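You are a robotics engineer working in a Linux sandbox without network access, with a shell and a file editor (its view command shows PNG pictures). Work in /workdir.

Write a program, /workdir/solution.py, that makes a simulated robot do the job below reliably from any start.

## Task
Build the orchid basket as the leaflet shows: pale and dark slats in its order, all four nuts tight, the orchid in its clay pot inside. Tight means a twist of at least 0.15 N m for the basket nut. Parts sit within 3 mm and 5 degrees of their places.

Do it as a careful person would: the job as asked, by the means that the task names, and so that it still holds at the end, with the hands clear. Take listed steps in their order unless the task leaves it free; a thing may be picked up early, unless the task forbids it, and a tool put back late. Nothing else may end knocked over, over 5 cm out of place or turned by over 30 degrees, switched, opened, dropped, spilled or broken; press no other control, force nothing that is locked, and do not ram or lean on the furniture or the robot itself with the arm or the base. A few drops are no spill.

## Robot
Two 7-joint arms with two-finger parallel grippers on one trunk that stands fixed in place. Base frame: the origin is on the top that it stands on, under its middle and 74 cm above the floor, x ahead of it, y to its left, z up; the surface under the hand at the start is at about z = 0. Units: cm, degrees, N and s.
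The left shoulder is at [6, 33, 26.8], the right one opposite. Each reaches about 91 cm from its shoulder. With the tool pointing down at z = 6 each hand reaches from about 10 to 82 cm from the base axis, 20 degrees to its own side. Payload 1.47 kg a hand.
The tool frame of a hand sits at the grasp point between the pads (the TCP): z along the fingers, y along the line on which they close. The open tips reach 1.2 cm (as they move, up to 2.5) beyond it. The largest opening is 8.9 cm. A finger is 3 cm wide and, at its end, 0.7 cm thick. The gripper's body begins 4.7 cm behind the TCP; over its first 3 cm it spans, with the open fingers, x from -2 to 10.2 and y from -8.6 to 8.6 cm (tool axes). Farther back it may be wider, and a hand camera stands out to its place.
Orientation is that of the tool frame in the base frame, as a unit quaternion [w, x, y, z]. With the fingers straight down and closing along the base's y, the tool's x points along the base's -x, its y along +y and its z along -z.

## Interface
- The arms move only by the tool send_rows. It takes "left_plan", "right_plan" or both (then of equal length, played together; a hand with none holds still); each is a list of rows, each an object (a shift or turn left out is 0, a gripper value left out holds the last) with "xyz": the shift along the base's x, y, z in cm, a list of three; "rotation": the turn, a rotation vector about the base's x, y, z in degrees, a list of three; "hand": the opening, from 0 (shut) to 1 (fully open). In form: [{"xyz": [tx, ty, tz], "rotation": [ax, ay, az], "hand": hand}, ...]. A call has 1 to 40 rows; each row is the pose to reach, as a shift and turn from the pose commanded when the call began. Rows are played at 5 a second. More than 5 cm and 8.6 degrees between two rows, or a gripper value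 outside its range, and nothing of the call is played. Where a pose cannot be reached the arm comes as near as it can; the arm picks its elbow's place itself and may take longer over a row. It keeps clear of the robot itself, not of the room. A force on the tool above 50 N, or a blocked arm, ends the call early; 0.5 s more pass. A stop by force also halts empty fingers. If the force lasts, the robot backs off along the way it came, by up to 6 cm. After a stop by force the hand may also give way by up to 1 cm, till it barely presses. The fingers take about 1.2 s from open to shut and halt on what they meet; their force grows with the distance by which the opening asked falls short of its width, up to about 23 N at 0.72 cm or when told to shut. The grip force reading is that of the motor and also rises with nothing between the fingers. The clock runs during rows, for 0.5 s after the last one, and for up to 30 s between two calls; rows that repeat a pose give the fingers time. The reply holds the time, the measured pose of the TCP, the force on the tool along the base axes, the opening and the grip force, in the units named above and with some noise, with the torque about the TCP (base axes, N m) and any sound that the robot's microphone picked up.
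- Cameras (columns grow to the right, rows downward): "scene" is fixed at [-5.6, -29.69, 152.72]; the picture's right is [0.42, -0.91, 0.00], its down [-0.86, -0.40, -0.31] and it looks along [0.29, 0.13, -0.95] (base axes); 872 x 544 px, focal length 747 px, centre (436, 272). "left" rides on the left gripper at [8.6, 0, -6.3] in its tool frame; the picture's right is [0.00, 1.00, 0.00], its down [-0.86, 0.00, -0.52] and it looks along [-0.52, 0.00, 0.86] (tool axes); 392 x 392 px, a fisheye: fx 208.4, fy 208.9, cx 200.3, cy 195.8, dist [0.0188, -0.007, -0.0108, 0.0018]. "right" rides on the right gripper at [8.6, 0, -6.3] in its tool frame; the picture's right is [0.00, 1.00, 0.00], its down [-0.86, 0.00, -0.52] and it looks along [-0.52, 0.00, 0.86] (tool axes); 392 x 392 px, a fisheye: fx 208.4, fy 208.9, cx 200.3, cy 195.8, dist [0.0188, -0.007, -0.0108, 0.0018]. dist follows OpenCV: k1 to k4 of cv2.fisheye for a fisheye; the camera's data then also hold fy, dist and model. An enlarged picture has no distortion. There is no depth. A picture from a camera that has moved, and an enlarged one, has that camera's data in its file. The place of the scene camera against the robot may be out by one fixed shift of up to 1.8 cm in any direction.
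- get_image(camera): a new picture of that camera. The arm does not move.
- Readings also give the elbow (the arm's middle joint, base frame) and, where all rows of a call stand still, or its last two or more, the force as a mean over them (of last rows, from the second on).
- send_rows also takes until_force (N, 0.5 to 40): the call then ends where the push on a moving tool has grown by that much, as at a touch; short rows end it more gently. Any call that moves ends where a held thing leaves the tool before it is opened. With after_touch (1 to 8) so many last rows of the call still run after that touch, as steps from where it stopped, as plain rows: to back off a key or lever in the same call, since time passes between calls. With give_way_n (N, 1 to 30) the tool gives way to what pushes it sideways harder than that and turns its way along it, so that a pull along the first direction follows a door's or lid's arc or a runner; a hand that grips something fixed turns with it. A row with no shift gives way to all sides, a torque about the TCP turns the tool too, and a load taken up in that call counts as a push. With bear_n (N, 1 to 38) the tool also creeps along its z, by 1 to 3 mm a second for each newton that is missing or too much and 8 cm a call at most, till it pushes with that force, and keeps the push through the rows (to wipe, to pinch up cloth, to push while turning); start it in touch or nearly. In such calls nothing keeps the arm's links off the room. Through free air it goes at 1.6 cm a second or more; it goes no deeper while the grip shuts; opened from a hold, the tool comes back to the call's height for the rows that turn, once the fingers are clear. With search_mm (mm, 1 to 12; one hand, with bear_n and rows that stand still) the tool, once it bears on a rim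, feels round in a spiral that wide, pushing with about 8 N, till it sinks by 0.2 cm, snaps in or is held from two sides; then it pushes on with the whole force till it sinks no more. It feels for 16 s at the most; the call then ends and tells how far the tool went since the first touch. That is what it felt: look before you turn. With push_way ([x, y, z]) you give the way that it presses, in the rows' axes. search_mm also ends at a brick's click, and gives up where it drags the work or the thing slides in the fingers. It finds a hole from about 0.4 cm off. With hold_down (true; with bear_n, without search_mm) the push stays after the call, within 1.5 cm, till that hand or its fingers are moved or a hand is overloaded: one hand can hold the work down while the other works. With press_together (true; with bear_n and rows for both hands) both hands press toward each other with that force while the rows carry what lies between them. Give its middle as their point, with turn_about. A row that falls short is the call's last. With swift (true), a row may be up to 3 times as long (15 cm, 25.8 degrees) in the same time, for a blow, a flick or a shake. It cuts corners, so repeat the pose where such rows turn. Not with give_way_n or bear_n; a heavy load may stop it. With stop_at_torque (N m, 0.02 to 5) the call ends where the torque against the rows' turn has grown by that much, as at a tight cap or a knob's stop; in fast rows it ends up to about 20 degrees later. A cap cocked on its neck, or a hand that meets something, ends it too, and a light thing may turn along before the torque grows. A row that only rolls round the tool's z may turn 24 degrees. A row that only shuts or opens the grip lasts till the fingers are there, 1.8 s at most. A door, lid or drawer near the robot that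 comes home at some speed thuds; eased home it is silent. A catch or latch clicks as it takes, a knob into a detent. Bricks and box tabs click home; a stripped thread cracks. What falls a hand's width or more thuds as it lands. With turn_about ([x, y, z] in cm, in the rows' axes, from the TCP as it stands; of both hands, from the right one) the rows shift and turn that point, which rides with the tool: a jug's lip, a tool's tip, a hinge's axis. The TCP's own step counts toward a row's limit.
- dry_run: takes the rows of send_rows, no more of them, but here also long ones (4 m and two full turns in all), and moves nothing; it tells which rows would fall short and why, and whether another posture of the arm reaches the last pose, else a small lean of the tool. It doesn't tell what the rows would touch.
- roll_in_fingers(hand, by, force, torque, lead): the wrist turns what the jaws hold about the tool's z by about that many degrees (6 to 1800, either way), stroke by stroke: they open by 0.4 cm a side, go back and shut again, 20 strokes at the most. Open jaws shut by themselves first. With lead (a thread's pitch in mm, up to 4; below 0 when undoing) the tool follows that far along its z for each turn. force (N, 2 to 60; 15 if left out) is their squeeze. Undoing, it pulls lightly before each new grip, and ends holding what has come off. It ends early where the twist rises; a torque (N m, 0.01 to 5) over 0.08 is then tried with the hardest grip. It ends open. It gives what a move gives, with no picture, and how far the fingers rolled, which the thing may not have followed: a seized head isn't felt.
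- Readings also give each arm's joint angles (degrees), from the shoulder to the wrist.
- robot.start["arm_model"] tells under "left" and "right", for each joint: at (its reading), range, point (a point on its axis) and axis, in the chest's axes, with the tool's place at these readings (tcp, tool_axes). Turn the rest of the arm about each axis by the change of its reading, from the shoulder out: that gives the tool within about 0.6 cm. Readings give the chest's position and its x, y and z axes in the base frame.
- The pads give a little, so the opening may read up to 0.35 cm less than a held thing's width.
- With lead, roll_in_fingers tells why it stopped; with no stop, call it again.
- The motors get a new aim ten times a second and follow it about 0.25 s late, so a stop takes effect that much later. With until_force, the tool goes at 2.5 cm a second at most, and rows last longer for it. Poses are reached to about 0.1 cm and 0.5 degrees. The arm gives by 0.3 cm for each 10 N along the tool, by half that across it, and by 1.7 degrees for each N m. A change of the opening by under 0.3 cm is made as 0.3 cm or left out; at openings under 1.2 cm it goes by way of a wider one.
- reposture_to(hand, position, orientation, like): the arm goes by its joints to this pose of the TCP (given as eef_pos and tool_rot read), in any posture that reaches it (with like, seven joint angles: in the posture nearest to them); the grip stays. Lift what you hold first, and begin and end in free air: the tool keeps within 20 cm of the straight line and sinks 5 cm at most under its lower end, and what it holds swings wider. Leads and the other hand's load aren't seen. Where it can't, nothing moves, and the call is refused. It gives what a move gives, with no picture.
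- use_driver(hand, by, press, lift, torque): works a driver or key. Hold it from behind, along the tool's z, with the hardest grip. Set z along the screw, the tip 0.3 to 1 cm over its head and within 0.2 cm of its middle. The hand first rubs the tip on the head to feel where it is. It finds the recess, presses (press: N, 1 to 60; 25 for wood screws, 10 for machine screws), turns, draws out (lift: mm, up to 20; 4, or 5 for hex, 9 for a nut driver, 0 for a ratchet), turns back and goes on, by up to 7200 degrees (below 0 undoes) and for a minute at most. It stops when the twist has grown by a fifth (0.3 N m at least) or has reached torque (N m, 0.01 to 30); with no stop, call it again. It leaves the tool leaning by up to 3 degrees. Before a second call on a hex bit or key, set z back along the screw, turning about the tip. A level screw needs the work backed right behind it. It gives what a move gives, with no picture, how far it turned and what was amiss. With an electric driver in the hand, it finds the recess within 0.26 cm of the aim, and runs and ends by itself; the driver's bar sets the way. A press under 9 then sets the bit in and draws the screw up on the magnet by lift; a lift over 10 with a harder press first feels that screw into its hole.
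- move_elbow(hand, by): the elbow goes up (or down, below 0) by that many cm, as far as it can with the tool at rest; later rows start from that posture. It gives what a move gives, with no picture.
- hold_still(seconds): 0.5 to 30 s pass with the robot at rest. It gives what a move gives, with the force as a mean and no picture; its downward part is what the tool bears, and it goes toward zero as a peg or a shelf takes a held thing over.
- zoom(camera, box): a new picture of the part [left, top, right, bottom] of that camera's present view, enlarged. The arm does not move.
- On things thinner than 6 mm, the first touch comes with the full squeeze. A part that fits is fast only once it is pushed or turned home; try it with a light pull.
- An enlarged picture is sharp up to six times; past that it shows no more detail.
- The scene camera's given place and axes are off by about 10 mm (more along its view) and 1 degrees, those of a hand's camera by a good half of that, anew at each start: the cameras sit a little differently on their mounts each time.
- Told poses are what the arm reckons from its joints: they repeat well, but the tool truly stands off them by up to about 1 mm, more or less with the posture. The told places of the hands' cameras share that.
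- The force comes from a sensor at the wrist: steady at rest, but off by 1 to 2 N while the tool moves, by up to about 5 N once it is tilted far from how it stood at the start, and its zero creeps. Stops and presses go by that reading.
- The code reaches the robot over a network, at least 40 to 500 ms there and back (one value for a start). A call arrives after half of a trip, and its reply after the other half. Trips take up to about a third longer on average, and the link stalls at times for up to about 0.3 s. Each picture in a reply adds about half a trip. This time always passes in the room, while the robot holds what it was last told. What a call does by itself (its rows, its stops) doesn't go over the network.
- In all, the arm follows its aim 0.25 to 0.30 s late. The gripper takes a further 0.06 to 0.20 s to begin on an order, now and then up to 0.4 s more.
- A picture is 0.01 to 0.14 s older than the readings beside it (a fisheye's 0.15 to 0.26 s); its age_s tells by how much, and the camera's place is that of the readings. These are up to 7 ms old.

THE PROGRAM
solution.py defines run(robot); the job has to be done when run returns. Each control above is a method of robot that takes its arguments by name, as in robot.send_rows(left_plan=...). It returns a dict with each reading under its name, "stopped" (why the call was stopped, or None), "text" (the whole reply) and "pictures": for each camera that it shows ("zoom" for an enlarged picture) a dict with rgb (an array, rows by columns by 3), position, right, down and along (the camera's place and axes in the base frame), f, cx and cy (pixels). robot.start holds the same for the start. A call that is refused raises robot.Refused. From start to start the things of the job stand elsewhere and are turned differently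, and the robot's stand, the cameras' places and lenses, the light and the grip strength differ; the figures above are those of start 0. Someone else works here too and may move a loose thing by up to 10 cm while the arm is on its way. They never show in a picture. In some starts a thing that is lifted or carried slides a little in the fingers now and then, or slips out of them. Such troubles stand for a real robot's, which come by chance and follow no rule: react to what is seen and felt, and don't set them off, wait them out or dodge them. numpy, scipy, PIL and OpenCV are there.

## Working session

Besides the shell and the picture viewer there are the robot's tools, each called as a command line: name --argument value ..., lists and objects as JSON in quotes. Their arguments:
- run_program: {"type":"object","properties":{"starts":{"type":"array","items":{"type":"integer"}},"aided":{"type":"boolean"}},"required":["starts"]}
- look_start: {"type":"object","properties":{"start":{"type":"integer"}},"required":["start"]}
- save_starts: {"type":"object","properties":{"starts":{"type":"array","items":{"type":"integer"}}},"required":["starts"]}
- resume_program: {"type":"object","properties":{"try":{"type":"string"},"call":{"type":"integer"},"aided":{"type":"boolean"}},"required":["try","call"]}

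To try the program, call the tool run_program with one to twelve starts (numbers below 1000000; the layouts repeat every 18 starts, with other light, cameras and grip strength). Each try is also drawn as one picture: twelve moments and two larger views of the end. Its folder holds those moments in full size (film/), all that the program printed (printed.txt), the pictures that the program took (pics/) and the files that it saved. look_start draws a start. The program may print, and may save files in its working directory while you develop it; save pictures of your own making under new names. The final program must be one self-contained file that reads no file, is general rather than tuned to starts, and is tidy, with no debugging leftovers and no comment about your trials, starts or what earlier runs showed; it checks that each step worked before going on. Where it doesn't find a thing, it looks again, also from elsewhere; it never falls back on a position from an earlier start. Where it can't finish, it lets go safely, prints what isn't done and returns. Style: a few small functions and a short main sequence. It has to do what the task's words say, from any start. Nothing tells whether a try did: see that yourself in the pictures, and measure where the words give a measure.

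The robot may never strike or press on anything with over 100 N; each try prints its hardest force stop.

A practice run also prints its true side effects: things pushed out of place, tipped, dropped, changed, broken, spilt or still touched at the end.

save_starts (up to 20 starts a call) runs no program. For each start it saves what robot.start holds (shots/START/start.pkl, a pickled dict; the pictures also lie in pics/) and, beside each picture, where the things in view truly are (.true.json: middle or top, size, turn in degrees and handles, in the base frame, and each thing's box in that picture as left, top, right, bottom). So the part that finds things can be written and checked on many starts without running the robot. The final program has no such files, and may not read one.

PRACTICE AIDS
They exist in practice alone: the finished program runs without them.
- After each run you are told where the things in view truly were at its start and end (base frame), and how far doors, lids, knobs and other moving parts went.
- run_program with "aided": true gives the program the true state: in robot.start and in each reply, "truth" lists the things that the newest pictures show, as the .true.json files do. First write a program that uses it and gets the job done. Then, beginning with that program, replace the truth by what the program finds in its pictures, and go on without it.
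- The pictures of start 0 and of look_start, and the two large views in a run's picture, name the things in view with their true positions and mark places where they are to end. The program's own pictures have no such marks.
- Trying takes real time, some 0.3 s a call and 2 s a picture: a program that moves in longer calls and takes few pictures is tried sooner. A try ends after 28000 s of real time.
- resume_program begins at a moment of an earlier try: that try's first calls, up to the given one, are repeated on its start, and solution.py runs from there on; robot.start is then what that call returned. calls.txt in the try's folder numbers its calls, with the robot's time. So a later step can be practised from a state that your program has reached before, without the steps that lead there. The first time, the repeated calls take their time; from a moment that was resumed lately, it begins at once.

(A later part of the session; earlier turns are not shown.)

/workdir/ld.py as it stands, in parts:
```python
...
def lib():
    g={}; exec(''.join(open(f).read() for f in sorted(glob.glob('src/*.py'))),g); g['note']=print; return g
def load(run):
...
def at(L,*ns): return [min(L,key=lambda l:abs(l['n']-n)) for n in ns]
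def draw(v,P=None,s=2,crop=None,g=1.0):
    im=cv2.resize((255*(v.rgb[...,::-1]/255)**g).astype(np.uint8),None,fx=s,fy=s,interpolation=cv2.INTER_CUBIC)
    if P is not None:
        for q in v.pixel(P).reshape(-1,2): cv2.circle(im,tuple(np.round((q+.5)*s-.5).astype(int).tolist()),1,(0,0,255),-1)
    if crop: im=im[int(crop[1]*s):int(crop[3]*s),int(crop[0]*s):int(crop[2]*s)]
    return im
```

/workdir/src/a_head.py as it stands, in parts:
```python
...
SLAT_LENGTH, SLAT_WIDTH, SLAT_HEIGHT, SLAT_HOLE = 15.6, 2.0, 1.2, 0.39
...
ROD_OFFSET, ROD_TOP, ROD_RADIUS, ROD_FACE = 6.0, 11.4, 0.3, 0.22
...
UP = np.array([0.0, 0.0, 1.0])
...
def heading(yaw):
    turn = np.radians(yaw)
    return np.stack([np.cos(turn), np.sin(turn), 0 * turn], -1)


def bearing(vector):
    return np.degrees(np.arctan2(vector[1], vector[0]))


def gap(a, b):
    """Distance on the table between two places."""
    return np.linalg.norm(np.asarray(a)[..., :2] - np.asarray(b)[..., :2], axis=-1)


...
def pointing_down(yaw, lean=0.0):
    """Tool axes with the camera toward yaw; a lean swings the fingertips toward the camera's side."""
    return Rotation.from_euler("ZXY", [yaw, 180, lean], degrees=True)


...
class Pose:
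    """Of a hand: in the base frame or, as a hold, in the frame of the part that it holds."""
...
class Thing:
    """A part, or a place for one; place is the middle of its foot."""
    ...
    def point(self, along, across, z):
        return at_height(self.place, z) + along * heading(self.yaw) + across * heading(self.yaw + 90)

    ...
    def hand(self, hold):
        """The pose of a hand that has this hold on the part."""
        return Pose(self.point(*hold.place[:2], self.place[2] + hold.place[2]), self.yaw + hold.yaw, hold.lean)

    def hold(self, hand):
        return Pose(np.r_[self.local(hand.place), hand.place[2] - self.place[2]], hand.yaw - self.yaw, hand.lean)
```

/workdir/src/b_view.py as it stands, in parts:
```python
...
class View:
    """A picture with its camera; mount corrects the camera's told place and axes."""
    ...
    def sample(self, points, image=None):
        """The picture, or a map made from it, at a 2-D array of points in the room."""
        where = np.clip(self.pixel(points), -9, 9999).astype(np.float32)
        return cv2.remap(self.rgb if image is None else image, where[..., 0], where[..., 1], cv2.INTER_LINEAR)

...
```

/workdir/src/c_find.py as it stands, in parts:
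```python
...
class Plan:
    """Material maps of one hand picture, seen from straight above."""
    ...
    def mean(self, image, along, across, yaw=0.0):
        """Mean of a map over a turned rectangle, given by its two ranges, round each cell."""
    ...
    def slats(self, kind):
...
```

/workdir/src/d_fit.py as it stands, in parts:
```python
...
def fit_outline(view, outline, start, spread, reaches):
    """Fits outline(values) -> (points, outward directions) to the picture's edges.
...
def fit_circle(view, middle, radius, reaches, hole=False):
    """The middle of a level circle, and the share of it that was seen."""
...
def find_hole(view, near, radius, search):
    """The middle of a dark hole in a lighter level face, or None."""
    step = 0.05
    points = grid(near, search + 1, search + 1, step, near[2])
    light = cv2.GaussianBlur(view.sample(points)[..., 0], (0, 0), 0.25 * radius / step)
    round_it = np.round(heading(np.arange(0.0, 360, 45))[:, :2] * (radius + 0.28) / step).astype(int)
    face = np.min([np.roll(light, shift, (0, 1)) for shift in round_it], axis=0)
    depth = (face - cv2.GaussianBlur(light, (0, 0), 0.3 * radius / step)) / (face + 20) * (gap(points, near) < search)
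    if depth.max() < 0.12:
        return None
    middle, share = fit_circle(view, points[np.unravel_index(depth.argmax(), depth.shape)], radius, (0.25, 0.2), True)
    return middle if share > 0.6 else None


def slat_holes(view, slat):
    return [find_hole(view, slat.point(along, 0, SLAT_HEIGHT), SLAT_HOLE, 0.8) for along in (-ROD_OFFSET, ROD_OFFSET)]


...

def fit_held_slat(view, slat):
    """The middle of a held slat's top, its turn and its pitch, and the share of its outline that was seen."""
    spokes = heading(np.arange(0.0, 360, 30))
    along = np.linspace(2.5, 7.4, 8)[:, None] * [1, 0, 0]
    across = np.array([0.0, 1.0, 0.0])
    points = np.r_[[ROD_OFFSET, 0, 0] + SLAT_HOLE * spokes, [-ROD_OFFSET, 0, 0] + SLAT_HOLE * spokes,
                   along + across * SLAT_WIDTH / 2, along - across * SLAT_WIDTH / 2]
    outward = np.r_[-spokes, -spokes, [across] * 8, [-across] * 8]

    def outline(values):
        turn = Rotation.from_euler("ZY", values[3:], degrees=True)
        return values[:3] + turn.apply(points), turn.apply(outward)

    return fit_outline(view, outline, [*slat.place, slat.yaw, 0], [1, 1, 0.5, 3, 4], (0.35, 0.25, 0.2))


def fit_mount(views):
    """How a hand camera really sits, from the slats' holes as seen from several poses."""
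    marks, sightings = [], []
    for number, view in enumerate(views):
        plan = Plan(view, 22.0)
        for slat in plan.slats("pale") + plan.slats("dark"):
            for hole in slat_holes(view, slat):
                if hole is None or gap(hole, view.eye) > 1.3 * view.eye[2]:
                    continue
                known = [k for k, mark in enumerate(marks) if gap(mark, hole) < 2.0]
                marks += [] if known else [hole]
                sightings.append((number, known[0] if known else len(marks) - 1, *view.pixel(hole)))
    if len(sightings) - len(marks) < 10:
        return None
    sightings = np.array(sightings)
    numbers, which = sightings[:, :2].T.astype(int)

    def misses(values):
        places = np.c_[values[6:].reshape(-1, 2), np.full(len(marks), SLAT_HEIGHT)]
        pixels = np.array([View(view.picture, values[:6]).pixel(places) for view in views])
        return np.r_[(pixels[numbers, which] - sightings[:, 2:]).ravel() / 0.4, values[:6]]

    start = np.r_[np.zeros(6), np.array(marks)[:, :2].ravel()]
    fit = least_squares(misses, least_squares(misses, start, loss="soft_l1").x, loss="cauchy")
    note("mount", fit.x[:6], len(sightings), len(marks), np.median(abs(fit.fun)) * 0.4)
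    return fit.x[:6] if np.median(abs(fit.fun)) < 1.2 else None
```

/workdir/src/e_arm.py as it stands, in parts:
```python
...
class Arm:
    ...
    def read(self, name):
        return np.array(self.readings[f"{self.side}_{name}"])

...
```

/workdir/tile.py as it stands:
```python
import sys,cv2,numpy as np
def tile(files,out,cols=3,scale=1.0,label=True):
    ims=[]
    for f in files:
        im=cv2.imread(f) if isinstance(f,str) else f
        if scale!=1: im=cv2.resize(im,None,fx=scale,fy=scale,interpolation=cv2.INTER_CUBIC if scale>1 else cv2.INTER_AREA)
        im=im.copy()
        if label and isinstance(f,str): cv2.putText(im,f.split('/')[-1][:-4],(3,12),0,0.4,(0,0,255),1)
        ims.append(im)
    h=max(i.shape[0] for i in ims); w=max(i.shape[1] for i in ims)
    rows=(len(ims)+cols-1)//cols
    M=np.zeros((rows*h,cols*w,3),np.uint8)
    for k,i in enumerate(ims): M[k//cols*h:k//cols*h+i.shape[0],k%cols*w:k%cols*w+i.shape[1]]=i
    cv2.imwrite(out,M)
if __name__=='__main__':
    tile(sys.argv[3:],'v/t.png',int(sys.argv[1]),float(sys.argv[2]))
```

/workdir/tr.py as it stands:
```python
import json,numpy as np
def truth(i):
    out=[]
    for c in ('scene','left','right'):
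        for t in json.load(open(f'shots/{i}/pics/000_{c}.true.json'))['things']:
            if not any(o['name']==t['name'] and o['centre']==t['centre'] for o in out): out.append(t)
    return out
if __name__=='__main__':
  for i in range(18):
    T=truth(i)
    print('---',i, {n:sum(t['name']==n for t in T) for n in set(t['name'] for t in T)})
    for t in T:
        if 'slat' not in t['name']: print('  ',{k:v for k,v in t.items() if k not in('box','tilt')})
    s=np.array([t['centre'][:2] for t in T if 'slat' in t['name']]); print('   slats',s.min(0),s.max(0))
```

View /workdir/v/t.png

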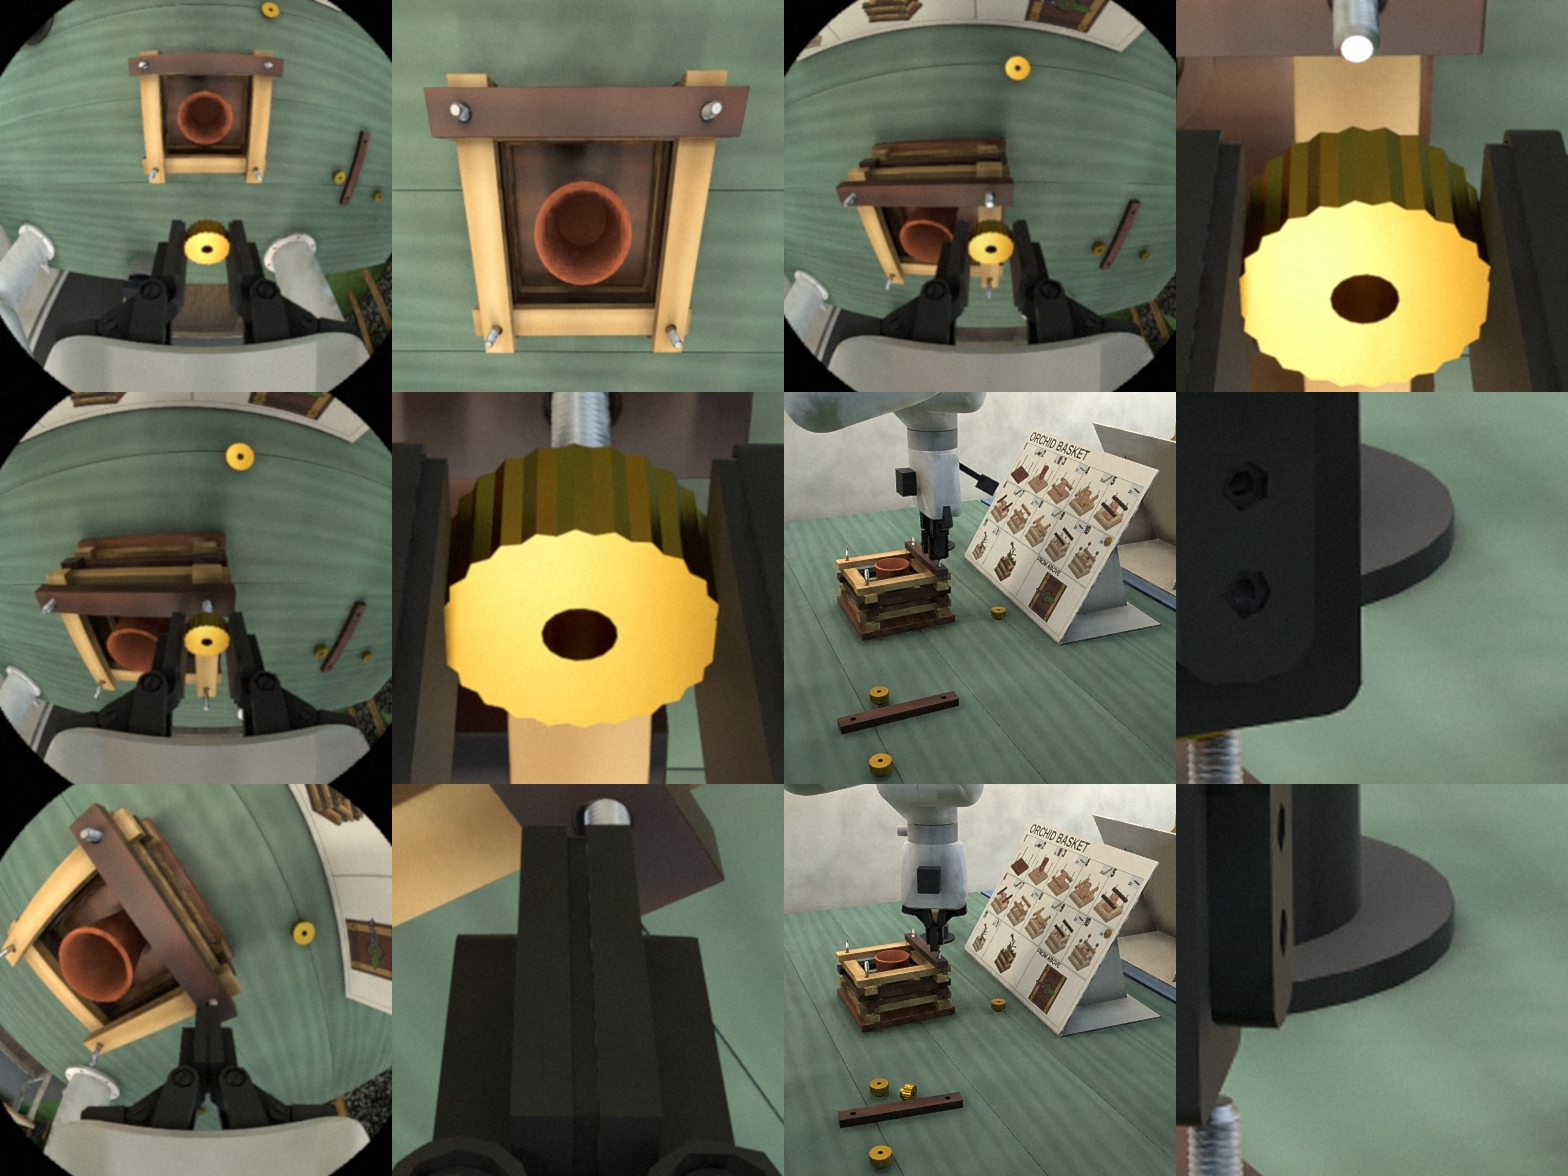

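```bash
cd /workdir
python3 - <<'E'
import pickle,numpy as np
from tr import truth
np.set_printoptions(precision=1,suppress=True,linewidth=200)
for i in range(18):
    S=pickle.load(open(f'shots/{i}/start.pkl','rb')); T=truth(i)
    sh={s:np.array(S['arm_model'][s]['point'][0])+S['chest position'] for s in('left','right')}
    b=[t for t in T if 'floor' in t['name']][0]; c=np.array(b['centre'][:2]); y=np.radians(b['yaw']); u=np.array([np.cos(y),np.sin(y)]); v=np.array([-u[1],u[0]])
    out=[]
    for s in sh:
        d=lambda p:np.linalg.norm(p-sh[s][:2])
        rods=[d(c+6*a*u+6*k*v) for a in(-1,1) for k in(-1,1)]; slots=[d(c+6*w) for w in(u,-u,v,-v)]
        out.append('%s rod %.0f-%.0f slot %.0f-%.0f'%(s[0],min(rods),max(rods),min(slots),max(slots)))
    o=[t for t in T if t['name']=='orchid'][0]; p=[t for t in T if 'pot' in t['name']][0]
    sl=np.array([t['centre'][:2] for t in T if 'slat' in t['name']]); r=np.array([np.linalg.norm(sl-sh[s][:2],axis=1) for s in sh]).min(0)
    print(i,sh['left'],sh['right'][1].round(1),'b',c,b['yaw'],*out,'| orch',o['centre'][:2],o['yaw'],'r',[round(np.linalg.norm(o['centre'][:2]-sh[s][:2])) for s in sh],'pot',p['centre'][:2],'slat r',np.sort(r)[[0,1,-1]])
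print([ (k,v) for k,v in S['arm_model']['left'].items()])
E
```

```text
0 [ 6.  33.  26.8] -33.0 b [ 36. -13.] -90.0 l rod 47-63 slot 50-60 r rod 28-44 slot 31-41 | orch [53.6, 20.1] -62.0 r [49, 71] pot [44.6, 3.3] slat r [16.5 17.3 53.5]
1 [ 6.  33.  26.8] -33.0 b [ 26.9 -17. ] 14.0 l rod 48-61 slot 48-60 r rod 19-34 slot 21-32 | orch [49.2, 17.7] -92.0 r [46, 67] pot [51.9, 3.7] slat r [22.8 24.4 47.6]
2 [ 6.  33.  26.8] -33.0 b [31.3 -9.7] 83.0 l rod 41-58 slot 45-54 r rod 26-43 slot 30-39 | orch [50.9, 18.0] -74.0 r [47, 68] pot [49.0, -7.9] slat r [16.3 25.2 52.4]
3 [ 6.  33.  26.8] -33.0 b [ 39.3 -20. ] 85.0 l rod 54-71 slot 58-67 r rod 28-44 slot 30-41 | orch [48.9, 12.8] -73.0 r [47, 63] pot [47.6, -3.9] slat r [18.1 24.7 58.8]
4 [ 6.  33.  26.8] -33.0 b [ 19.  -15.7] 119.0 l rod 43-58 slot 45-56 r rod 14-30 slot 16-27 | orch [44.9, 16.7] -109.0 r [42, 63] pot [43.8, 3.1] slat r [16.3 18.1 43.1]
5 [ 6.  33.  26.8] -33.0 b [ 36. -13.] -90.0 l rod 47-63 slot 50-60 r rod 28-44 slot 31-41 | orch [55.4, 17.7] -75.0 r [52, 71] pot [48.9, 4.6] slat r [19.3 23.3 53.9]
6 [ 6.  33.  26.8] -33.0 b [ 36. -13.] -90.0 l rod 47-63 slot 50-60 r rod 28-44 slot 31-41 | orch [49.0, 19.2] -89.0 r [45, 68] pot [48.1, 4.3] slat r [20.7 25.8 41.9]
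7 [ 6.  33.  26.8] -33.0 b [31.5 23.4] 106.0 l rod 19-36 slot 23-32 r rod 53-70 slot 57-67 | orch [45.0, 53.5] -90.0 r [44, 95] pot [30.1, 44.0] slat r [15.  21.7 56.7]
8 [ 6.  33.  26.8] -33.0 b [ 18.5 -11.9] -92.0 l rod 39-54 slot 41-52 r rod 17-33 slot 19-30 | orch [45.1, 19.9] -81.0 r [41, 66] pot [43.8, 6.7] slat r [14.1 23.3 44.9]
9 [ 6.  33.  26.8] -33.0 b [ 36.2 -11.7] -88.0 l rod 46-62 slot 49-59 r rod 29-45 slot 32-42 | orch [50.2, 8.0] -107.0 r [51, 60] pot [51.7, -10.8] slat r [20.9 22.6 52.3]
10 [ 6.  33.  26.8] -33.0 b [ 34.6 -18.6] 171.0 l rod 51-67 slot 54-64 r rod 24-40 slot 27-37 | orch [53.5, 20.0] -97.0 r [49, 71] pot [43.4, -3.2] slat r [21.2 21.9 52.6]
11 [ 6.  33.  26.8] -33.0 b [ 35.1 -19.2] 75.0 l rod 51-68 slot 56-64 r rod 24-41 slot 28-37 | orch [50.1, 14.8] -95.0 r [48, 65] pot [50.8, -12.2] slat r [25.2 28.  47.3]
12 [ 6.  33.  26.8] -33.0 b [ 28.2 -10.7] -90.0 l rod 41-57 slot 44-54 r rod 23-40 slot 28-36 | orch [48.8, 28.0] -75.0 r [43, 75] pot [50.1, 14.2] slat r [14.7 18.5 49.3]
13 [ 6.  33.  26.8] -33.0 b [ 25.9 -10.7] 176.0 l rod 40-56 slot 43-53 r rod 21-38 slot 25-35 | orch [55.2, 22.5] -66.0 r [50, 74] pot [44.4, -3.6] slat r [18.3 19.5 42.2]
14 [ 6.  33.  26.8] -33.0 b [ 36. -13.] -90.0 l rod 47-63 slot 50-60 r rod 28-44 slot 31-41 | orch [48.3, 22.2] -89.0 r [44, 70] pot [64.4, 21.1] slat r [18.7 21.7 51.7]
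15 [ 6.  33.  26.8] -33.0 b [ 34.2 -10. ] -89.0 l rod 43-60 slot 46-57 r rod 28-45 slot 32-41 | orch [52.0, 22.8] -80.0 r [47, 72] pot [51.8, -14.8] slat r [19.3 21.9 54.5]
16 [ 6.  33.  26.8] -33.0 b [ 34.  -11.4] 1.0 l rod 44-61 slot 47-58 r rod 27-44 slot 31-40 | orch [49.6, 16.8] -81.0 r [46, 66] pot [59.7, 15.5] slat r [16.2 26.1 49.8]
17 [ 6.  33.  26.8] -33.0 b [31.9 22.9] 165.0 l rod 22-35 slot 22-34 r rod 55-69 slot 56-68 | orch [46.6, 53.5] -98.0 r [45, 96] pot [47.5, 27.6] slat r [16.2 23.4 43.7]
[('at', [-43.28, -47.45, 14.86, 143.44, 10.97, 83.17, 145.54]), ('range', [[-175.0, 175.0], [-116.0, 118.0], [-175.0, 175.0], [-3.0, 181.0], [-175.0, 175.0], [-95.0, 178.0], [-175.0, 175.0]]), ('point', [[6.0, 33.0, 0.0], [6.0, 33.0, 0.0], [-9.72, 18.2, 19.82], [-6.29, 19.57, 23.55], [23.34, 38.09, 27.03], [23.34, 38.09, 27.03], [29.6, 42.39, 17.33]]), ('axis', [[0.0, 0.0, -1.0], [-0.6856, 0.728, 0.0], [0.5364, 0.5051, -0.6762], [-0.5363, 0.8226, 0.189], [-0.819, -0.5613, 0.119], [-0.5653, 0.8249, 0.0001], [0.0002, 0.0, 1.0]]), ('slides', [False, False, False, False, False, False, False]), ('tcp', [29.6, 42.39, 2.35]), ('tool_axes', [[-1.0, 0.0006, 0.0002], [0.0006, 1.0, 0.0], [-0.0002, 0.0, -1.0]])]
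```

```bash
cd /workdir && grep -n -B3 -A4 "left the tool" runs/0*/notes.txt | cut -c1-260; for r in 0 4 7; do echo == $r; grep -v "basket \[" runs/014_start$r/notes.txt | cut -c1-170 | grep -E "held|low|pick|STOP|not there|aside"; done
```

```text
runs/014_start5/notes.txt-19- 310 #132    low 8.67 seat 4.45
runs/014_start5/notes.txt-20- 313 #135 layer 1 -1
runs/014_start5/notes.txt-21- 340 #145    pick pale left [33.72 11.6   2.7 ] yaw 3.93 tw 41.58 hold 0.00 0.00 cost 14.33 w 2.00 True
runs/014_start5/notes.txt:22: 342 #146 STOP 146 send_rows stopped in row 5 (left hand): the held thing left the tool; the commanded pose is now the measured one
runs/014_start5/notes.txt-23- 342 #148    basket [ 35.96 -13.22] 0.50 [ 36.   -13.13] 89.99 0.80
runs/014_start5/notes.txt-24- 367 #157    pick pale left [32.82 39.62  2.7 ] yaw 20.26 tw 6.38 hold 0.00 0.00 cost 14.57 w 2.00 True
runs/014_start5/notes.txt-25- 371 #160    basket [ 36.   -13.13] 0.46 [ 36.02 -13.09] 89.93 0.86
runs/014_start5/notes.txt-26- 379 #164    held [-0.1  -0.03 -0.08] 0.14 0.42 0.90
== 0
 204 #75    pick pot right [44.43  3.35  7.2 ] yaw 30.00 tw -13.41 hold 0.00 0.00 cost 11.89 w 5.61 True
 255 #100    pick pale right [23.85  0.2   2.7 ] yaw -13.02 tw -74.75 hold 0.00 0.00 cost 11.77 w 2.01 True
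 266 #107    held [-0.05  0.04  0.02] -0.06 -0.36 0.85
 274 #111    low 8.72 seat 4.37
 306 #124    pick pale left [29.76  7.21  2.7 ] yaw -3.34 tw 43.98 hold 0.00 0.00 cost 13.73 w 2.01 True
 316 #131    held [-0.02  0.   -0.03] -0.22 -0.00 0.95
 321 #133    low 8.67 seat 4.42
 353 #146    pick pale right [ 57.95 -45.47   2.7 ] yaw -64.59 tw -51.11 hold 0.00 0.00 cost 14.24 w 3.33 True
 382 #158    pick pale left [31.68 13.2   2.7 ] yaw 1.61 tw 39.22 hold 0.00 0.00 cost 14.43 w 2.01 True
 393 #165    held [ 0.03 -0.03  0.08] -0.11 -0.36 0.95
 398 #167    low 8.70 seat 5.55
 428 #180    pick pale left [33.55 18.87  2.7 ] yaw 3.03 tw 30.17 hold 0.00 0.00 cost 15.04 w 2.01 True
 441 #189    held [-0.04 -0.   -0.05] -0.17 -0.01 1.00
 446 #191    low 8.68 seat 5.66
 479 #204    pick dark right [ 24.86 -26.8    2.7 ] yaw 1.86 tw -16.35 hold -1.50 0.00 cost 12.01 w 2.01 True
 490 #211    held [-0.04  0.26  0.05] -0.09 1.64 0.75
 493 #213    low 14.17 seat 6.72
 506 #222    held [ 0.03 -0.12 -0.1 ] 0.41 0.32 0.78
 512 #225    low 8.68 seat 6.80
 541 #237    pick dark right [ 40.65 -42.54   2.7 ] yaw -59.49 tw -44.12 hold 0.00 0.00 cost 14.22 w 2.01 True
 552 #244    held [-0.06  0.15  0.09] -0.08 0.55 0.88
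 558 #246    low 8.69 seat 6.76
 590 #259    pick dark right [ 34.07 -65.37   2.7 ] yaw -146.26 tw -97.21 hold 0.00 0.00 cost 14.31 w 2.01 True
 603 #267    held [-0.11 -0.07 -0.07] 0.18 0.76 0.95
 608 #269    low 8.68 seat 8.10
 639 #282    pick dark left [46.18 35.95  2.7 ] yaw -5.53 tw -9.73 hold -1.50 0.00 cost 15.38 w 2.01 True
 654 #292    held [-0.08 -0.03 -0.03] -0.19 -0.09 0.90
 657 #294    low 13.95 seat 8.04
 669 #302    held [0.05 0.05 0.04] -0.32 0.12 0.97
 672 #304    low 13.98 seat 8.05
 683 #312    held [ 0.07 -0.03  0.05] 0.17 0.59 1.00
 688 #314    low 8.65 seat 8.03
 721 #327    pick pale right [ 34.21 -57.21   2.7 ] yaw -178.61 tw -137.99 hold 0.00 0.00 cost 15.30 w 2.01 True
 735 #335    held [-0.06  0.1   0.08] 0.40 0.33 0.90
 742 #338    low 9.27 seat 9.19
 772 #351    pick pale left [32.57 25.55  2.7 ] yaw -6.07 tw 9.57 hold -2.80 0.00 cost 15.35 w 2.01 True
 783 #358    held [-0.   -0.01 -0.08] -0.38 0.00 1.00
 788 #360    low 9.21 seat 9.21
 813 #370    pick pale right [ 52.7  -41.58   2.7 ] yaw -56.00 tw -45.60 hold 0.00 0.00 cost 13.90 w 3.33 True
 841 #382    pick pale right [ 52.83 -41.72   2.7 ] yaw 125.74 tw 136.27 hold 0.00 0.00 cost 17.24 w 2.01 True
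 854 #390    held [-0.03 -0.06  0.11] 0.30 0.27 0.95
 861 #394    low 10.29 seat 10.33
 880 #402 STOP 402 send_rows stopped in row 2 (left hand): the arm was blocked (forearm on something outside); the commanded pose is now the measured one
 880 #402    pick pale left [22.46 38.22  2.95] yaw -84.00 tw -101.61 hold -0.42 12.00 cost 24.67 w 3.33 True
 884 #404    not there
 893 #406 STOP 406 send_rows stopped in row 2 (left hand): the arm was blocked (forearm on something outside); the commanded pose is now the measured one
 898 #408 STOP 408 send_rows stopped in row 3 (left hand): the arm was blocked (forearm on something outside); the commanded pose is now the measured one
 898 #408    pick pale left [22.61 38.29  2.95] yaw -84.00 tw -101.68 hold -0.42 12.00 cost 30.80 w 3.33 True
 899 #409 STOP 409 send_rows stopped in row 2 (left hand): the arm was blocked; the commanded pose is now the measured one
 904 #411 STOP 411 send_rows stopped in row 2 (left hand): the arm was blocked (forearm on something outside); the commanded pose is now the measured one
 904 #411    pick pale left [22.08 43.29  2.7 ] yaw -84.00 tw -116.63 hold -5.50 0.00 cost 31.29 w 3.33 False
 905 #412 STOP 412 send_rows stopped in row 2 (left hand): the arm was blocked; the commanded pose is now the measured one
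 910 #414 STOP 414 send_rows stopped in row 2 (left hand): the arm was blocked; the commanded pose is now the measured one
 910 #414    pick pale left [23.22 31.81  3.15] yaw -84.00 tw -80.07 hold 6.25 -22.00 cost 35.91 w 3.33 False
 912 #415 STOP 415 send_rows stopped in row 2 (left hand): the arm was blocked (forearm on something outside); the commanded pose is now the measured one
 918 #417 STOP 417 send_rows stopped in row 3 (left hand): the arm was blocked (forearm on something outside); the commanded pose is now the measured one
 918 #417    pick pale left [22.56 38.41  2.95] yaw -84.00 tw -102.12 hold -0.42 12.00 cost 37.10 w 3.33 True
 919 #418 STOP 418 send_rows stopped in row 3 (left hand): the arm was blocked (forearm on something outside); the commanded pose is now the measured one
 923 #420 STOP 420 send_rows stopped in row 2 (left hand): the arm was blocked (forearm on something outside); the commanded pose is now the measured one
 923 #420    pick pale left [22.   43.36  2.7 ] yaw -84.00 tw -116.92 hold -5.50 0.00 cost 37.30 w 3.33 False
 929 #423    not there
 937 #425 STOP 425 send_rows stopped in row 3 (left hand): the arm was blocked (forearm on something outside); the commanded pose is now the measured one
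 943 #427 STOP 427 send_rows stopped in row 3 (left hand): the arm was blocked (forearm on something outside); the commanded pose is now the measured one
 943 #427    pick pale left [22.59 38.35  2.95] yaw -84.00 tw -101.89 hold -0.42 12.00 cost 42.93 w 3.33 True
 944 #428 STOP 428 send_rows stopped in row 2 (left hand): the arm was blocked; the commanded pose is now the measured one
 949 #430 STOP 430 send_rows stopped in row 2 (left hand): the arm was blocked; the commanded pose is now the measured one
 949 #430    pick pale left [22.13 43.33  2.7 ] yaw -84.00 tw -116.65 hold -5.50 0.00 cost 43.29 w 3.33 False
 952 #432    not there
 961 #435    not there
== 4
  97 #30 STOP 30 send_rows stopped in row 5 (left hand): the arm was blocked; the commanded pose is now the measured one
 100 #31 STOP 31 send_rows stopped in row 9 (left hand): the arm was blocked (forearm on something outside); the commanded pose is now the measured one
 224 #75    pick pot left [43.84  2.95  7.45] yaw -90.00 tw -51.54 hold 0.42 -12.00 cost 25.76 w 5.71 False
 224 #75    aside [36.   24.77  0.  ] 90.00 5.36
 272 #90    pick pot left [36.09 24.79  7.2 ] yaw 120.00 tw 135.26 hold 0.00 0.00 cost 15.70 w 5.71 True
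 325 #110    pick pale left [28.81  7.12  2.7 ] yaw 2.13 tw 50.74 hold 0.00 0.00 cost 15.53 w 1.99 True
 337 #117    held [-0.04  0.05  0.03] 0.40 -0.29 0.93
 343 #119    low 8.63 seat 4.36
 374 #131    pick pale left [29.74  0.2   2.7 ] yaw 6.96 tw 61.07 hold 0.00 0.00 cost 12.51 w 1.99 True
 385 #141    held [ 0.77 -1.43 -0.33] -8.93 39.42 0.47
 397 #146    low 12.01 seat 4.40
 410 #157    held [-0.06 -0.28 -1.39] -5.02 21.79 0.57
 418 #159    low 12.54 seat 13.01
 455 #172    pick pale right [ 22.16 -60.74   2.7 ] yaw 167.45 tw -132.77 hold 0.00 0.00 cost 15.91 w 1.99 True
 475 #183    held [ 0.13  0.02 -0.09] -0.64 -0.68 0.85
 480 #185    low 8.63 seat 5.69
 513 #197    pick pale right [ 33.54 -51.71   2.7 ] yaw 2.46 tw 36.65 hold 0.00 0.00 cost 16.38 w 1.99 True
 526 #204    held [-0.01  0.04 -0.02] -0.60 0.18 0.93
 532 #206    low 8.69 seat 5.57
 565 #219    pick dark left [41.01 36.12  2.7 ] yaw -10.97 tw -16.07 hold 0.00 0.00 cost 14.69 w 1.99 True
 579 #226    held [-0.06  0.06  0.02] 0.26 0.31 0.95
 585 #228    low 8.69 seat 6.84
 621 #241    pick dark right [ 30.31 -35.77   2.95] yaw -4.10 tw 2.38 hold 1.92 -12.00 cost 17.80 w 1.99 True
 633 #248    held [ 0.09  0.01 -0.03] -0.88 0.69 0.85
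 639 #251    low 14.32 seat 7.13
 652 #259    held [ 0.01 -0.    0.04] -0.02 0.68 0.68
 656 #261    low 14.79 seat 7.20
 669 #269    held [ 0.06 -0.06 -0.14] 0.29 -0.78 0.68
 678 #274    low 14.64 seat 7.30
 691 #282    held [-0.1   0.07 -0.09] -0.83 1.06 0.70
 695 #284    low 14.59 seat 7.39
 708 #292    held [-0.03  0.06  0.01] 0.01 0.46 0.90
 712 #294    low 14.54 seat 7.39
 725 #302    held [ 0.07 -0.1  -0.  ] 0.09 0.27 0.90
 729 #304    low 14.57 seat 7.43
== 7
 204 #76    pick pot left [30.05 43.76  7.2 ] yaw 60.00 tw 35.90 hold 0.00 0.00 cost 13.72 w 5.67 True
 250 #96    pick pale left [49.02 33.12  2.7 ] yaw 89.18 tw 89.04 hold 0.00 0.00 cost 13.48 w 2.00 True
 262 #104    held [-0.05 -0.04 -0.04] 0.49 0.31 0.97
 267 #106    low 8.68 seat 4.48
 297 #119    pick pale right [ 34.86 -14.15   2.7 ] yaw -18.76 tw -51.92 hold 0.00 0.00 cost 14.73 w 2.00 True
 312 #129    held [-0.1   0.   -0.01] -0.63 0.22 0.95
 317 #131    low 8.71 seat 4.37
 347 #144    pick pale left [20.81 37.41  2.95] yaw 4.67 tw -11.89 hold 0.42 -12.00 cost 14.71 w 2.00 True
 357 #151    held [0.6  0.13 0.46] 0.69 -4.59 0.53
 361 #154    low 14.56 seat 5.47
 374 #163    held [-0.01 -0.05 -0.12] 0.28 2.35 0.50
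 377 #165    low 14.25 seat 5.47
 388 #173    held [ 0.07 -0.05 -0.19] 0.06 1.28 0.60
 392 #176    low 14.24 seat 5.65
 405 #185    held [-0.11  0.   -0.02] -0.01 1.09 0.65
 408 #187    low 14.29 seat 5.66
 419 #195    held [ 0.13 -0.03  0.08] -0.09 0.91 0.60
 424 #198    low 14.25 seat 5.66
 435 #206    held [ 0.02 -0.02  0.03] 0.37 0.80 0.60
 439 #209    low 14.35 seat 5.64
```

```bash
cd /workdir && cat t8.py; python3 - <<'E'
from ld import *
from tile import tile
g=lib(); globals().update(g)
L=load('014_start0')
P=[l for l in L if l['tag'].startswith('pick')]
print([(l['n'],l['pos']) for l in P][2:13])
ims=[]
for l in at(P,144,368,379):
    ims.append(draw(View(l,l['mount']),None,1.5))
tile(ims,'v/t.png',3,1)
E
```

```text
from ld import *
globals().update(lib())
from tile import tile
ims=[]
def outl(val):
    sp=heading(np.arange(0.,360,30)); al=np.linspace(-7.8,7.8,27)[:,None]*[1,0,0]; ac=np.linspace(-1,1,7)[:,None]*[0,1,0]
    P=np.r_[[6,0,0]+.39*sp,[-6,0,0]+.39*sp,al+[0,1,0],al-[0,1,0],ac+[7.8,0,0],ac-[7.8,0,0]]
    return val[:3]+Rotation.from_euler('ZY',val[3:],degrees=True).apply(P)
for r,n,off,lean in (('014_start5',425,2.8,0),('014_start7',151,0,-12),('014_start7',206,0,-12),('014_start4',248,1.5,-12),('014_start0',211,-1.5,0),('014_start0',292,-1.5,0)):
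    l=at(load(r),n)[0]; v=View(l,l['mount']); R=Rotation.from_quat(np.roll(l['quat'],-1)); y=bearing(R.apply([0,1,0]))+90; p=np.array(l['pos'])
    t=np.sin(np.radians(lean)); c=p-(off-2*t)*heading(y)-(1.5+1.2*abs(t))*UP
    T=max([t for t in l['truth'] if 'slat' in t['name']],key=lambda t:t['centre'][2]); B=[t for t in l['truth'] if 'floor' in t['name']][0]
    val,sh=fit_held_slat(v,Thing('s',c,y))
    print(r,n,'nominal',c,'%.1f'%y,'fit',val,sh,'true',np.array(T['centre'])+[0,0,.6],T['yaw'],T.get('tilt'),B['centre'],B['yaw'])
    ims+=[draw(v,outl(np.r_[c,y,0]),2.6,(150,50,260,350),.7),draw(v,outl(val),2.6,(150,50,260,350),.7)]
tile(ims,'v/t.png',6,1)
[(120, [29.71, 7.16, 10.2]), (142, [57.91, -45.41, 10.27]), (152, [31.54, 13.32, 10.22]), (175, [33.47, 18.85, 10.24]), (200, [24.74, -27.0, 10.26]), (233, [40.47, -42.5, 10.29]), (255, [34.28, -65.43, 10.21]), (278, [46.08, 35.86, 10.21]), (323, [34.37, -57.28, 10.22]), (347, [32.62, 25.64, 10.18]), (369, [52.71, -41.57, 10.22])]
```

View /workdir/v/t.png

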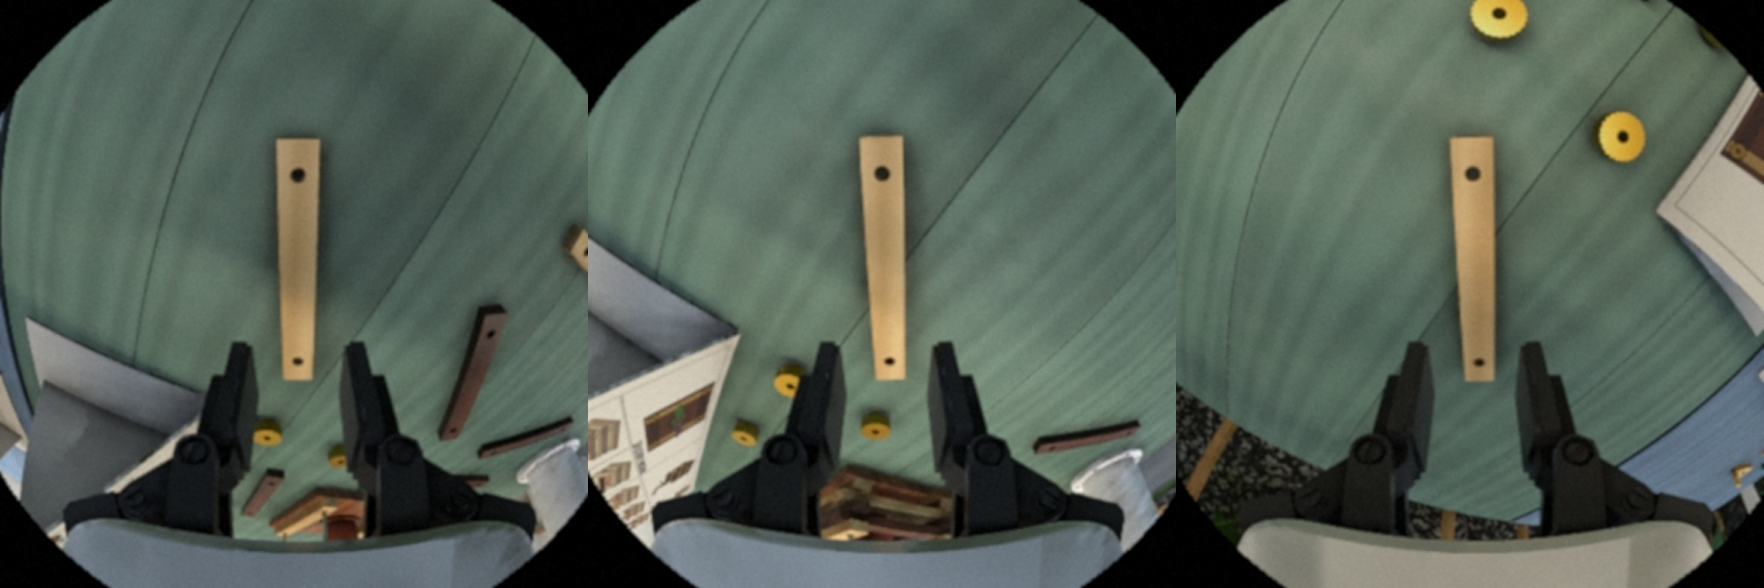

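```bash
cd /workdir && python3 - <<'E'
from ld import *
g=lib(); globals().update(g)
for r in ('014_start0','014_start5','014_start4','014_start7'):
  L=load(r)
  for l in [l for l in L if l['tag'].startswith('pick') and l['width']<4]:
    v=View(l,l['mount']); P=Plan(v,14); S=P.slats('pale')+P.slats('dark')
    S=sorted(S,key=lambda s:gap(s.place,l['pos']))
    R=Rotation.from_quat(np.roll(l['quat'],-1)); y=bearing(R.apply([0,1,0]))+90
    T=min([t for t in l['truth'] if 'slat' in t['name']],key=lambda t:gap(t['centre'],l['pos']))
    s=Thing('pale',np.array(T['centre']),T['yaw'])
    out=[]
    for along in(-6,6):
        near=s.point(along,0,1.2)
        m,sh=fit_circle(v,near,.39,(.25,.2),True); out.append((m,sh))
    print(r,l['n'],T['name'][:4],'%.2f %.2f gap %.2f'%(out[0][1],out[1][1],gap(out[0][0],out[1][0])),((out[0][0]+out[1][0])/2-s.place)[:2],[h is not None for h in slat_holes(v,s)],len(S))
E
```

```text
014_start0 93 pale 0.90 1.00 gap 11.97 [-0.06 -0.  ] [True, True] 2
014_start0 120 pale 1.00 1.00 gap 11.97 [0.06 0.01] [True, True] 3
014_start0 142 pale 0.70 1.00 gap 11.98 [-0.06  0.04] [True, True] 1
014_start0 152 pale 1.00 0.90 gap 11.95 [-0.02  0.  ] [True, True] 3
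014_start0 175 pale 0.90 1.00 gap 11.92 [-0.04 -0.03] [True, True] 2
014_start0 200 dark 0.83 1.00 gap 11.92 [ 0.07 -0.04] [True, True] 1
014_start0 233 dark 0.93 1.00 gap 11.99 [-0.03  0.07] [True, True] 2
014_start0 255 dark 0.77 1.00 gap 12.06 [0.08 0.02] [True, True] 1
014_start0 278 pale 0.40 0.90 gap 12.06 [-0.05  0.04] [False, True] 1
014_start0 323 pale 1.00 0.63 gap 12.01 [0.01 0.1 ] [True, True] 1
014_start0 347 pale 0.90 1.00 gap 11.99 [-0.04 -0.04] [True, True] 1
014_start0 369 pale 0.83 1.00 gap 12.06 [-0.01  0.07] [True, True] 1
014_start0 376 pale 1.00 0.70 gap 12.10 [ 0.04 -0.02] [True, True] 1
014_start5 96 pale 0.93 1.00 gap 11.94 [-0.06  0.  ] [True, True] 2
014_start5 118 pale 0.67 1.00 gap 11.95 [-0.11  0.02] [True, True] 1
014_start5 141 pale 0.77 1.00 gap 11.99 [ 0.11 -0.  ] [True, True] 1
014_start5 153 pale 0.90 1.00 gap 11.99 [0.12 0.  ] [True, True] 2
014_start5 175 pale 1.00 0.90 gap 11.98 [-0.1   0.09] [True, True] 2
014_start5 199 dark 0.90 1.00 gap 11.97 [-0.1  0.1] [True, True] 1
014_start5 222 dark 0.57 1.00 gap 11.96 [-0.07  0.03] [True, True] 1
014_start5 244 dark 1.00 0.73 gap 11.96 [-0.08  0.1 ] [True, True] 1
014_start5 271 pale 0.97 1.00 gap 11.97 [ 0.07 -0.01] [True, True] 2
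014_start5 294 pale 0.77 1.00 gap 11.92 [-0.08  0.  ] [True, True] 1
014_start5 319 pale 0.83 1.00 gap 12.03 [ 0.11 -0.01] [True, True] 2
014_start5 344 pale 0.87 1.00 gap 12.02 [0.13 0.01] [True, True] 1
014_start5 366 pale 0.80 1.00 gap 11.90 [-0.07  0.02] [True, True] 2
014_start5 389 dark 0.97 1.00 gap 11.99 [-0.08  0.03] [True, True] 1
014_start5 414 dark 0.77 1.00 gap 11.94 [-0.07  0.09] [True, True] 0
014_start4 106 pale 0.93 1.00 gap 11.94 [-0.08  0.01] [True, True] 2
014_start4 127 pale 0.90 1.00 gap 11.96 [-0.06 -0.03] [True, True] 1
014_start4 168 pale 0.90 1.00 gap 11.97 [0.05 0.06] [True, True] 1
014_start4 193 pale 0.90 1.00 gap 12.00 [0.03 0.09] [True, True] 1
014_start4 215 pale 0.63 0.60 gap 11.95 [0.02 0.1 ] [False, False] 1
014_start4 237 dark 0.70 1.00 gap 12.01 [0.   0.16] [True, True] 2
014_start7 92 pale 0.87 1.00 gap 11.96 [0.02 0.01] [True, True] 1
014_start7 115 pale 1.00 0.87 gap 11.98 [-0.14  0.06] [True, True] 1
014_start7 140 pale 0.97 1.00 gap 12.03 [-0.02 -0.03] [True, True] 1
```

```bash
cd /workdir && python3 - <<'E'
import re
s=open('src/d_fit.py').read()
a=s.index('def fit_held_slat'); b=s.index('def fit_mount')
new='''def carried(hand, hold, points):
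    """Where points of a held part are; they are given in the part's own frame."""
    turn = (hand.turn * hold.turn.inv()).as_matrix()
    return hand.place + (points - hold.place) @ turn.T


def fit_held_slat(view, hand, hold):
    """The hold that a hand really has on a slat, which may have slid or tipped, and the share of its outline seen."""
    along, across, spokes = heading(0.0), heading(90.0), heading(np.arange(0.0, 360, 30))
    side, end = np.linspace(-7.4, 7.4, 17)[:, None] * along, np.linspace(-0.7, 0.7, 5)[:, None] * across
    parts = [(sign * ROD_OFFSET * along + SLAT_HOLE * spokes, -spokes) for sign in (1, -1)]
    parts += [(side + sign * SLAT_WIDTH / 2 * across, [sign * across] * len(side)) for sign in (1, -1)]
    parts += [(end + sign * SLAT_LENGTH / 2 * along, [sign * along] * len(end)) for sign in (1, -1)]
    points, outward = (np.concatenate(column) for column in zip(*parts))
    points += SLAT_HEIGHT * UP

    log = cv2.GaussianBlur(np.log(view.rgb + 20), (0, 0), 0.8)
    slopes = np.dstack([np.linalg.norm(np.gradient(log, axis=axis), axis=2) for axis in (0, 1)])
    slopes /= slopes + 0.05
    slides = np.array(list(product(np.arange(-2.5, 2.51, 0.1), [0], np.arange(-0.8, 0.81, 0.1))))
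    trials = []
    for tip in np.arange(-15.0, 15.1, 1):
        seen = view.sample(carried(hand, replace(hold, lean=hold.lean + tip), points - slides[:, None]), slopes)
        match = (seen * abs(outward[:, :2])).sum(2).mean(1) - 0.03 * abs(slides[:, 2]) - 0.002 * abs(tip)
        trials.append((match.max(), *(hold.place + slides[match.argmax()]), hold.yaw, hold.lean + tip))

    def outline(values):
        trial = Pose(values[:3], *values[3:])
        return carried(hand, trial, points), carried(hand, trial, points + outward) - carried(hand, trial, points)

    values, share = fit_outline(view, outline, max(trials)[1:], [0.3, 0.3, 0.3, 1, 2], (0.2, 0.15, 0.15))
    return Pose(values[:3], *values[3:]), share


'''
s=s[:a]+new+s[b:]
s=s.replace("return middle if share > 0.6 else None","return middle if share > 0.35 else None")
open('src/d_fit.py','w').write(s)
E
cat > t8.py <<'E'
from ld import *
import re,time
globals().update(lib())
from tile import tile
ims=[]
sp=heading(np.arange(0.,360,30)); al=np.linspace(-7.8,7.8,27)[:,None]*[1,0,0]; ac=np.linspace(-1,1,7)[:,None]*[0,1,0]
P=np.r_[[6,0,0]+.39*sp,[-6,0,0]+.39*sp,al+[0,1,0],al-[0,1,0],ac+[7.8,0,0],ac-[7.8,0,0]]+1.2*UP
def hand_of(l):
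    R=Rotation.from_quat(np.roll(l['quat'],-1)); y=bearing(R.apply([0,1,0]))+90
    return Pose(np.array(l['pos']),y,(pointing_down(y).inv()*R).as_rotvec(degrees=True)[1])
if __name__=='__main__':
 for r in ('014_start5','014_start7','014_start4','014_start0'):
    L=load(r); hold=None
    for line in open('runs/%s/notes.txt'%r):
        m=re.search(r'hold (\S+) (\S+) cost',line)
        if m: hold=Pose(np.array([float(m[1]),0,2.7+1.2*abs(np.sin(np.radians(float(m[2]))))]),0,float(m[2]))
        m=re.search(r'#(\d+) +held',line)
        if m:
            l=at(L,int(m[1]))[0]; v=View(l,l['mount']); hand=hand_of(l); t=time.time()
            h,sh=fit_held_slat(v,hand,hold)
            print(r[-1],l['n'],l['side'][0],'%5.2f %3.0f'%(hold.place[0],hold.lean),h.place-hold.place,'%5.2f %5.1f  sh %.2f'%(h.yaw,h.lean-hold.lean,sh))
            if sh<.7 : ims.append(draw(v,carried(hand,h,P),2.4,(160,40,250,340),.7)); cv2.putText(ims[-1],r[-1]+' %d'%l['n'],(3,12),0,.5,(0,255,255),1)
 print(time.time()-t); tile(ims[:16],'v/t.png',8,1)
E
python3 t8.py
```

```text
5 108 r -2.80   0 [-0.03 -0.05  0.07]  0.08   0.2  sh 0.90
5 130 r  0.00   0 [-0.07 -0.07  0.07]  0.18   0.1  sh 0.87
5 164 l  0.00   0 [ 0.07 -0.    0.1 ]  0.22   0.0  sh 0.93
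5 188 r  0.00   0 [ 0.15 -0.02  0.36]  0.18   0.1  sh 0.78
5 210 r  0.00   0 [ 0.03 -0.08  0.18]  0.22   0.5  sh 0.78
5 233 r  0.00   0 [-0.12 -0.06  0.18]  0.05   0.9  sh 0.72
5 257 r  0.00   0 [ 0.08 -0.04  0.15]  0.16  -0.0  sh 0.79
5 283 l  0.00   0 [0.01 0.02 0.09]  0.24   0.6  sh 0.82
5 305 r  0.00   0 [-0.04 -0.05  0.03]  0.15   0.4  sh 0.81
5 334 l  0.00   0 [-0.   -0.    0.18]  0.10  -0.0  sh 0.78
5 355 l -0.42  12 [ 0.04  0.03 -0.01] -0.08   0.5  sh 0.85
5 377 r  0.00   0 [ 0.05 -0.06 -0.03]  0.12  -0.3  sh 0.82
5 401 r  0.00   0 [-0.06 -0.09  0.15]  0.28   0.5  sh 0.69
5 425 r  2.80   0 [-0.13 -0.06  0.29] -0.18   0.5  sh 0.76
5 437 r  2.80   0 [ 0.09 -0.05  0.39]  0.28  -2.1  sh 0.76
5 447 r  2.80   0 [ 0.   -0.07  0.33]  0.41  -1.8  sh 0.69
5 458 r  2.80   0 [-0.02 -0.1   0.34]  0.18  -0.4  sh 0.75
5 469 r  2.80   0 [-0.08 -0.09  0.3 ]  0.06   0.5  sh 0.69
5 483 r  2.80   0 [-0.11 -0.05  0.29]  0.12   1.4  sh 0.74
7 104 l  0.00   0 [-0.02  0.06  0.08] -0.39   0.1  sh 0.88
7 129 r  0.00   0 [-0.08 -0.01 -0.01]  0.45   0.6  sh 0.82
7 151 l  0.42 -12 [ 0.32  0.04 -0.07] -0.29  -8.2  sh 0.85
7 163 l  0.42 -12 [ 0.26  0.03 -0.05] -0.43  -5.5  sh 0.84
7 173 l  0.42 -12 [ 0.2   0.04 -0.11] -0.34  -4.5  sh 0.79
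7 185 l  0.42 -12 [ 0.21  0.02 -0.08] -0.40  -3.8  sh 0.88
7 195 l  0.42 -12 [ 0.1   0.05 -0.11] -0.43  -2.3  sh 0.87
7 206 l  0.42 -12 [ 0.06  0.07 -0.1 ] -0.43  -1.6  sh 0.85
4 117 l  0.00   0 [ 0.11  0.   -0.02] -0.22  -0.2  sh 0.84
4 141 l  0.00   0 [0.07 0.   0.14] -0.11   0.5  sh 0.78
4 157 l  0.00   0 [ 0.08 -0.02  0.12] -0.22   0.1  sh 0.75
4 183 r  0.00   0 [-0.08 -0.02  0.12]  0.66   0.0  sh 0.85
4 204 r  0.00   0 [-0.   -0.04 -0.01]  0.67   0.1  sh 0.76
4 226 l  0.00   0 [-0.01 -0.05 -0.09] -0.12  -0.8  sh 0.74
4 248 r  1.92 -12 [0.   0.07 0.09]  0.69   0.3  sh 0.76
4 259 r  1.92 -12 [0.07 0.08 0.3 ]  0.72  -1.7  sh 0.78
4 269 r  1.92 -12 [0.14 0.05 0.41]  0.57  -3.4  sh 0.76
4 282 r  1.92 -12 [-0.01  0.07  0.38]  0.75  -0.2  sh 0.79
4 292 r  1.92 -12 [-0.12  0.06  0.34]  0.83   1.8  sh 0.81
4 302 r  1.92 -12 [-0.11  0.08  0.34]  0.66   1.8  sh 0.79
0 107 r  0.00   0 [-0.02 -0.04 -0.02] -0.25  -0.1  sh 0.85
0 131 l  0.00   0 [0.02 0.05 0.02]  0.26   0.1  sh 0.79
0 165 l  0.00   0 [ 0.02  0.03 -0.03]  0.28  -0.2  sh 0.84
0 189 l  0.00   0 [ 0.01  0.04 -0.  ]  0.34  -0.3  sh 0.87
0 211 r -1.50   0 [-0.13 -0.06 -0.06] -0.16   0.4  sh 0.78
0 222 r -1.50   0 [-0.14 -0.04  0.02] -0.28   1.1  sh 0.79
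0 244 r  0.00   0 [-0.11 -0.03  0.02] -0.15   0.7  sh 0.74
0 267 r  0.00   0 [0.08 0.01 0.15] -0.29   1.3  sh 0.76
0 292 l -1.50   0 [0.05 0.04 0.03]  0.10  -0.3  sh 0.96
0 302 l -1.50   0 [0.04 0.   0.05]  0.24  -0.1  sh 0.93
0 312 l -1.50   0 [-0.03  0.03  0.04]  0.30   0.5  sh 0.96
0 335 r  0.00   0 [-0.04 -0.02 -0.01] -0.30  -0.2  sh 0.85
0 358 l -2.80   0 [0.   0.01 0.02]  0.34   0.0  sh 0.88
0 390 r  0.00   0 [ 0.03 -0.   -0.07] -0.02   0.3  sh 0.87
0.46053647994995117
```

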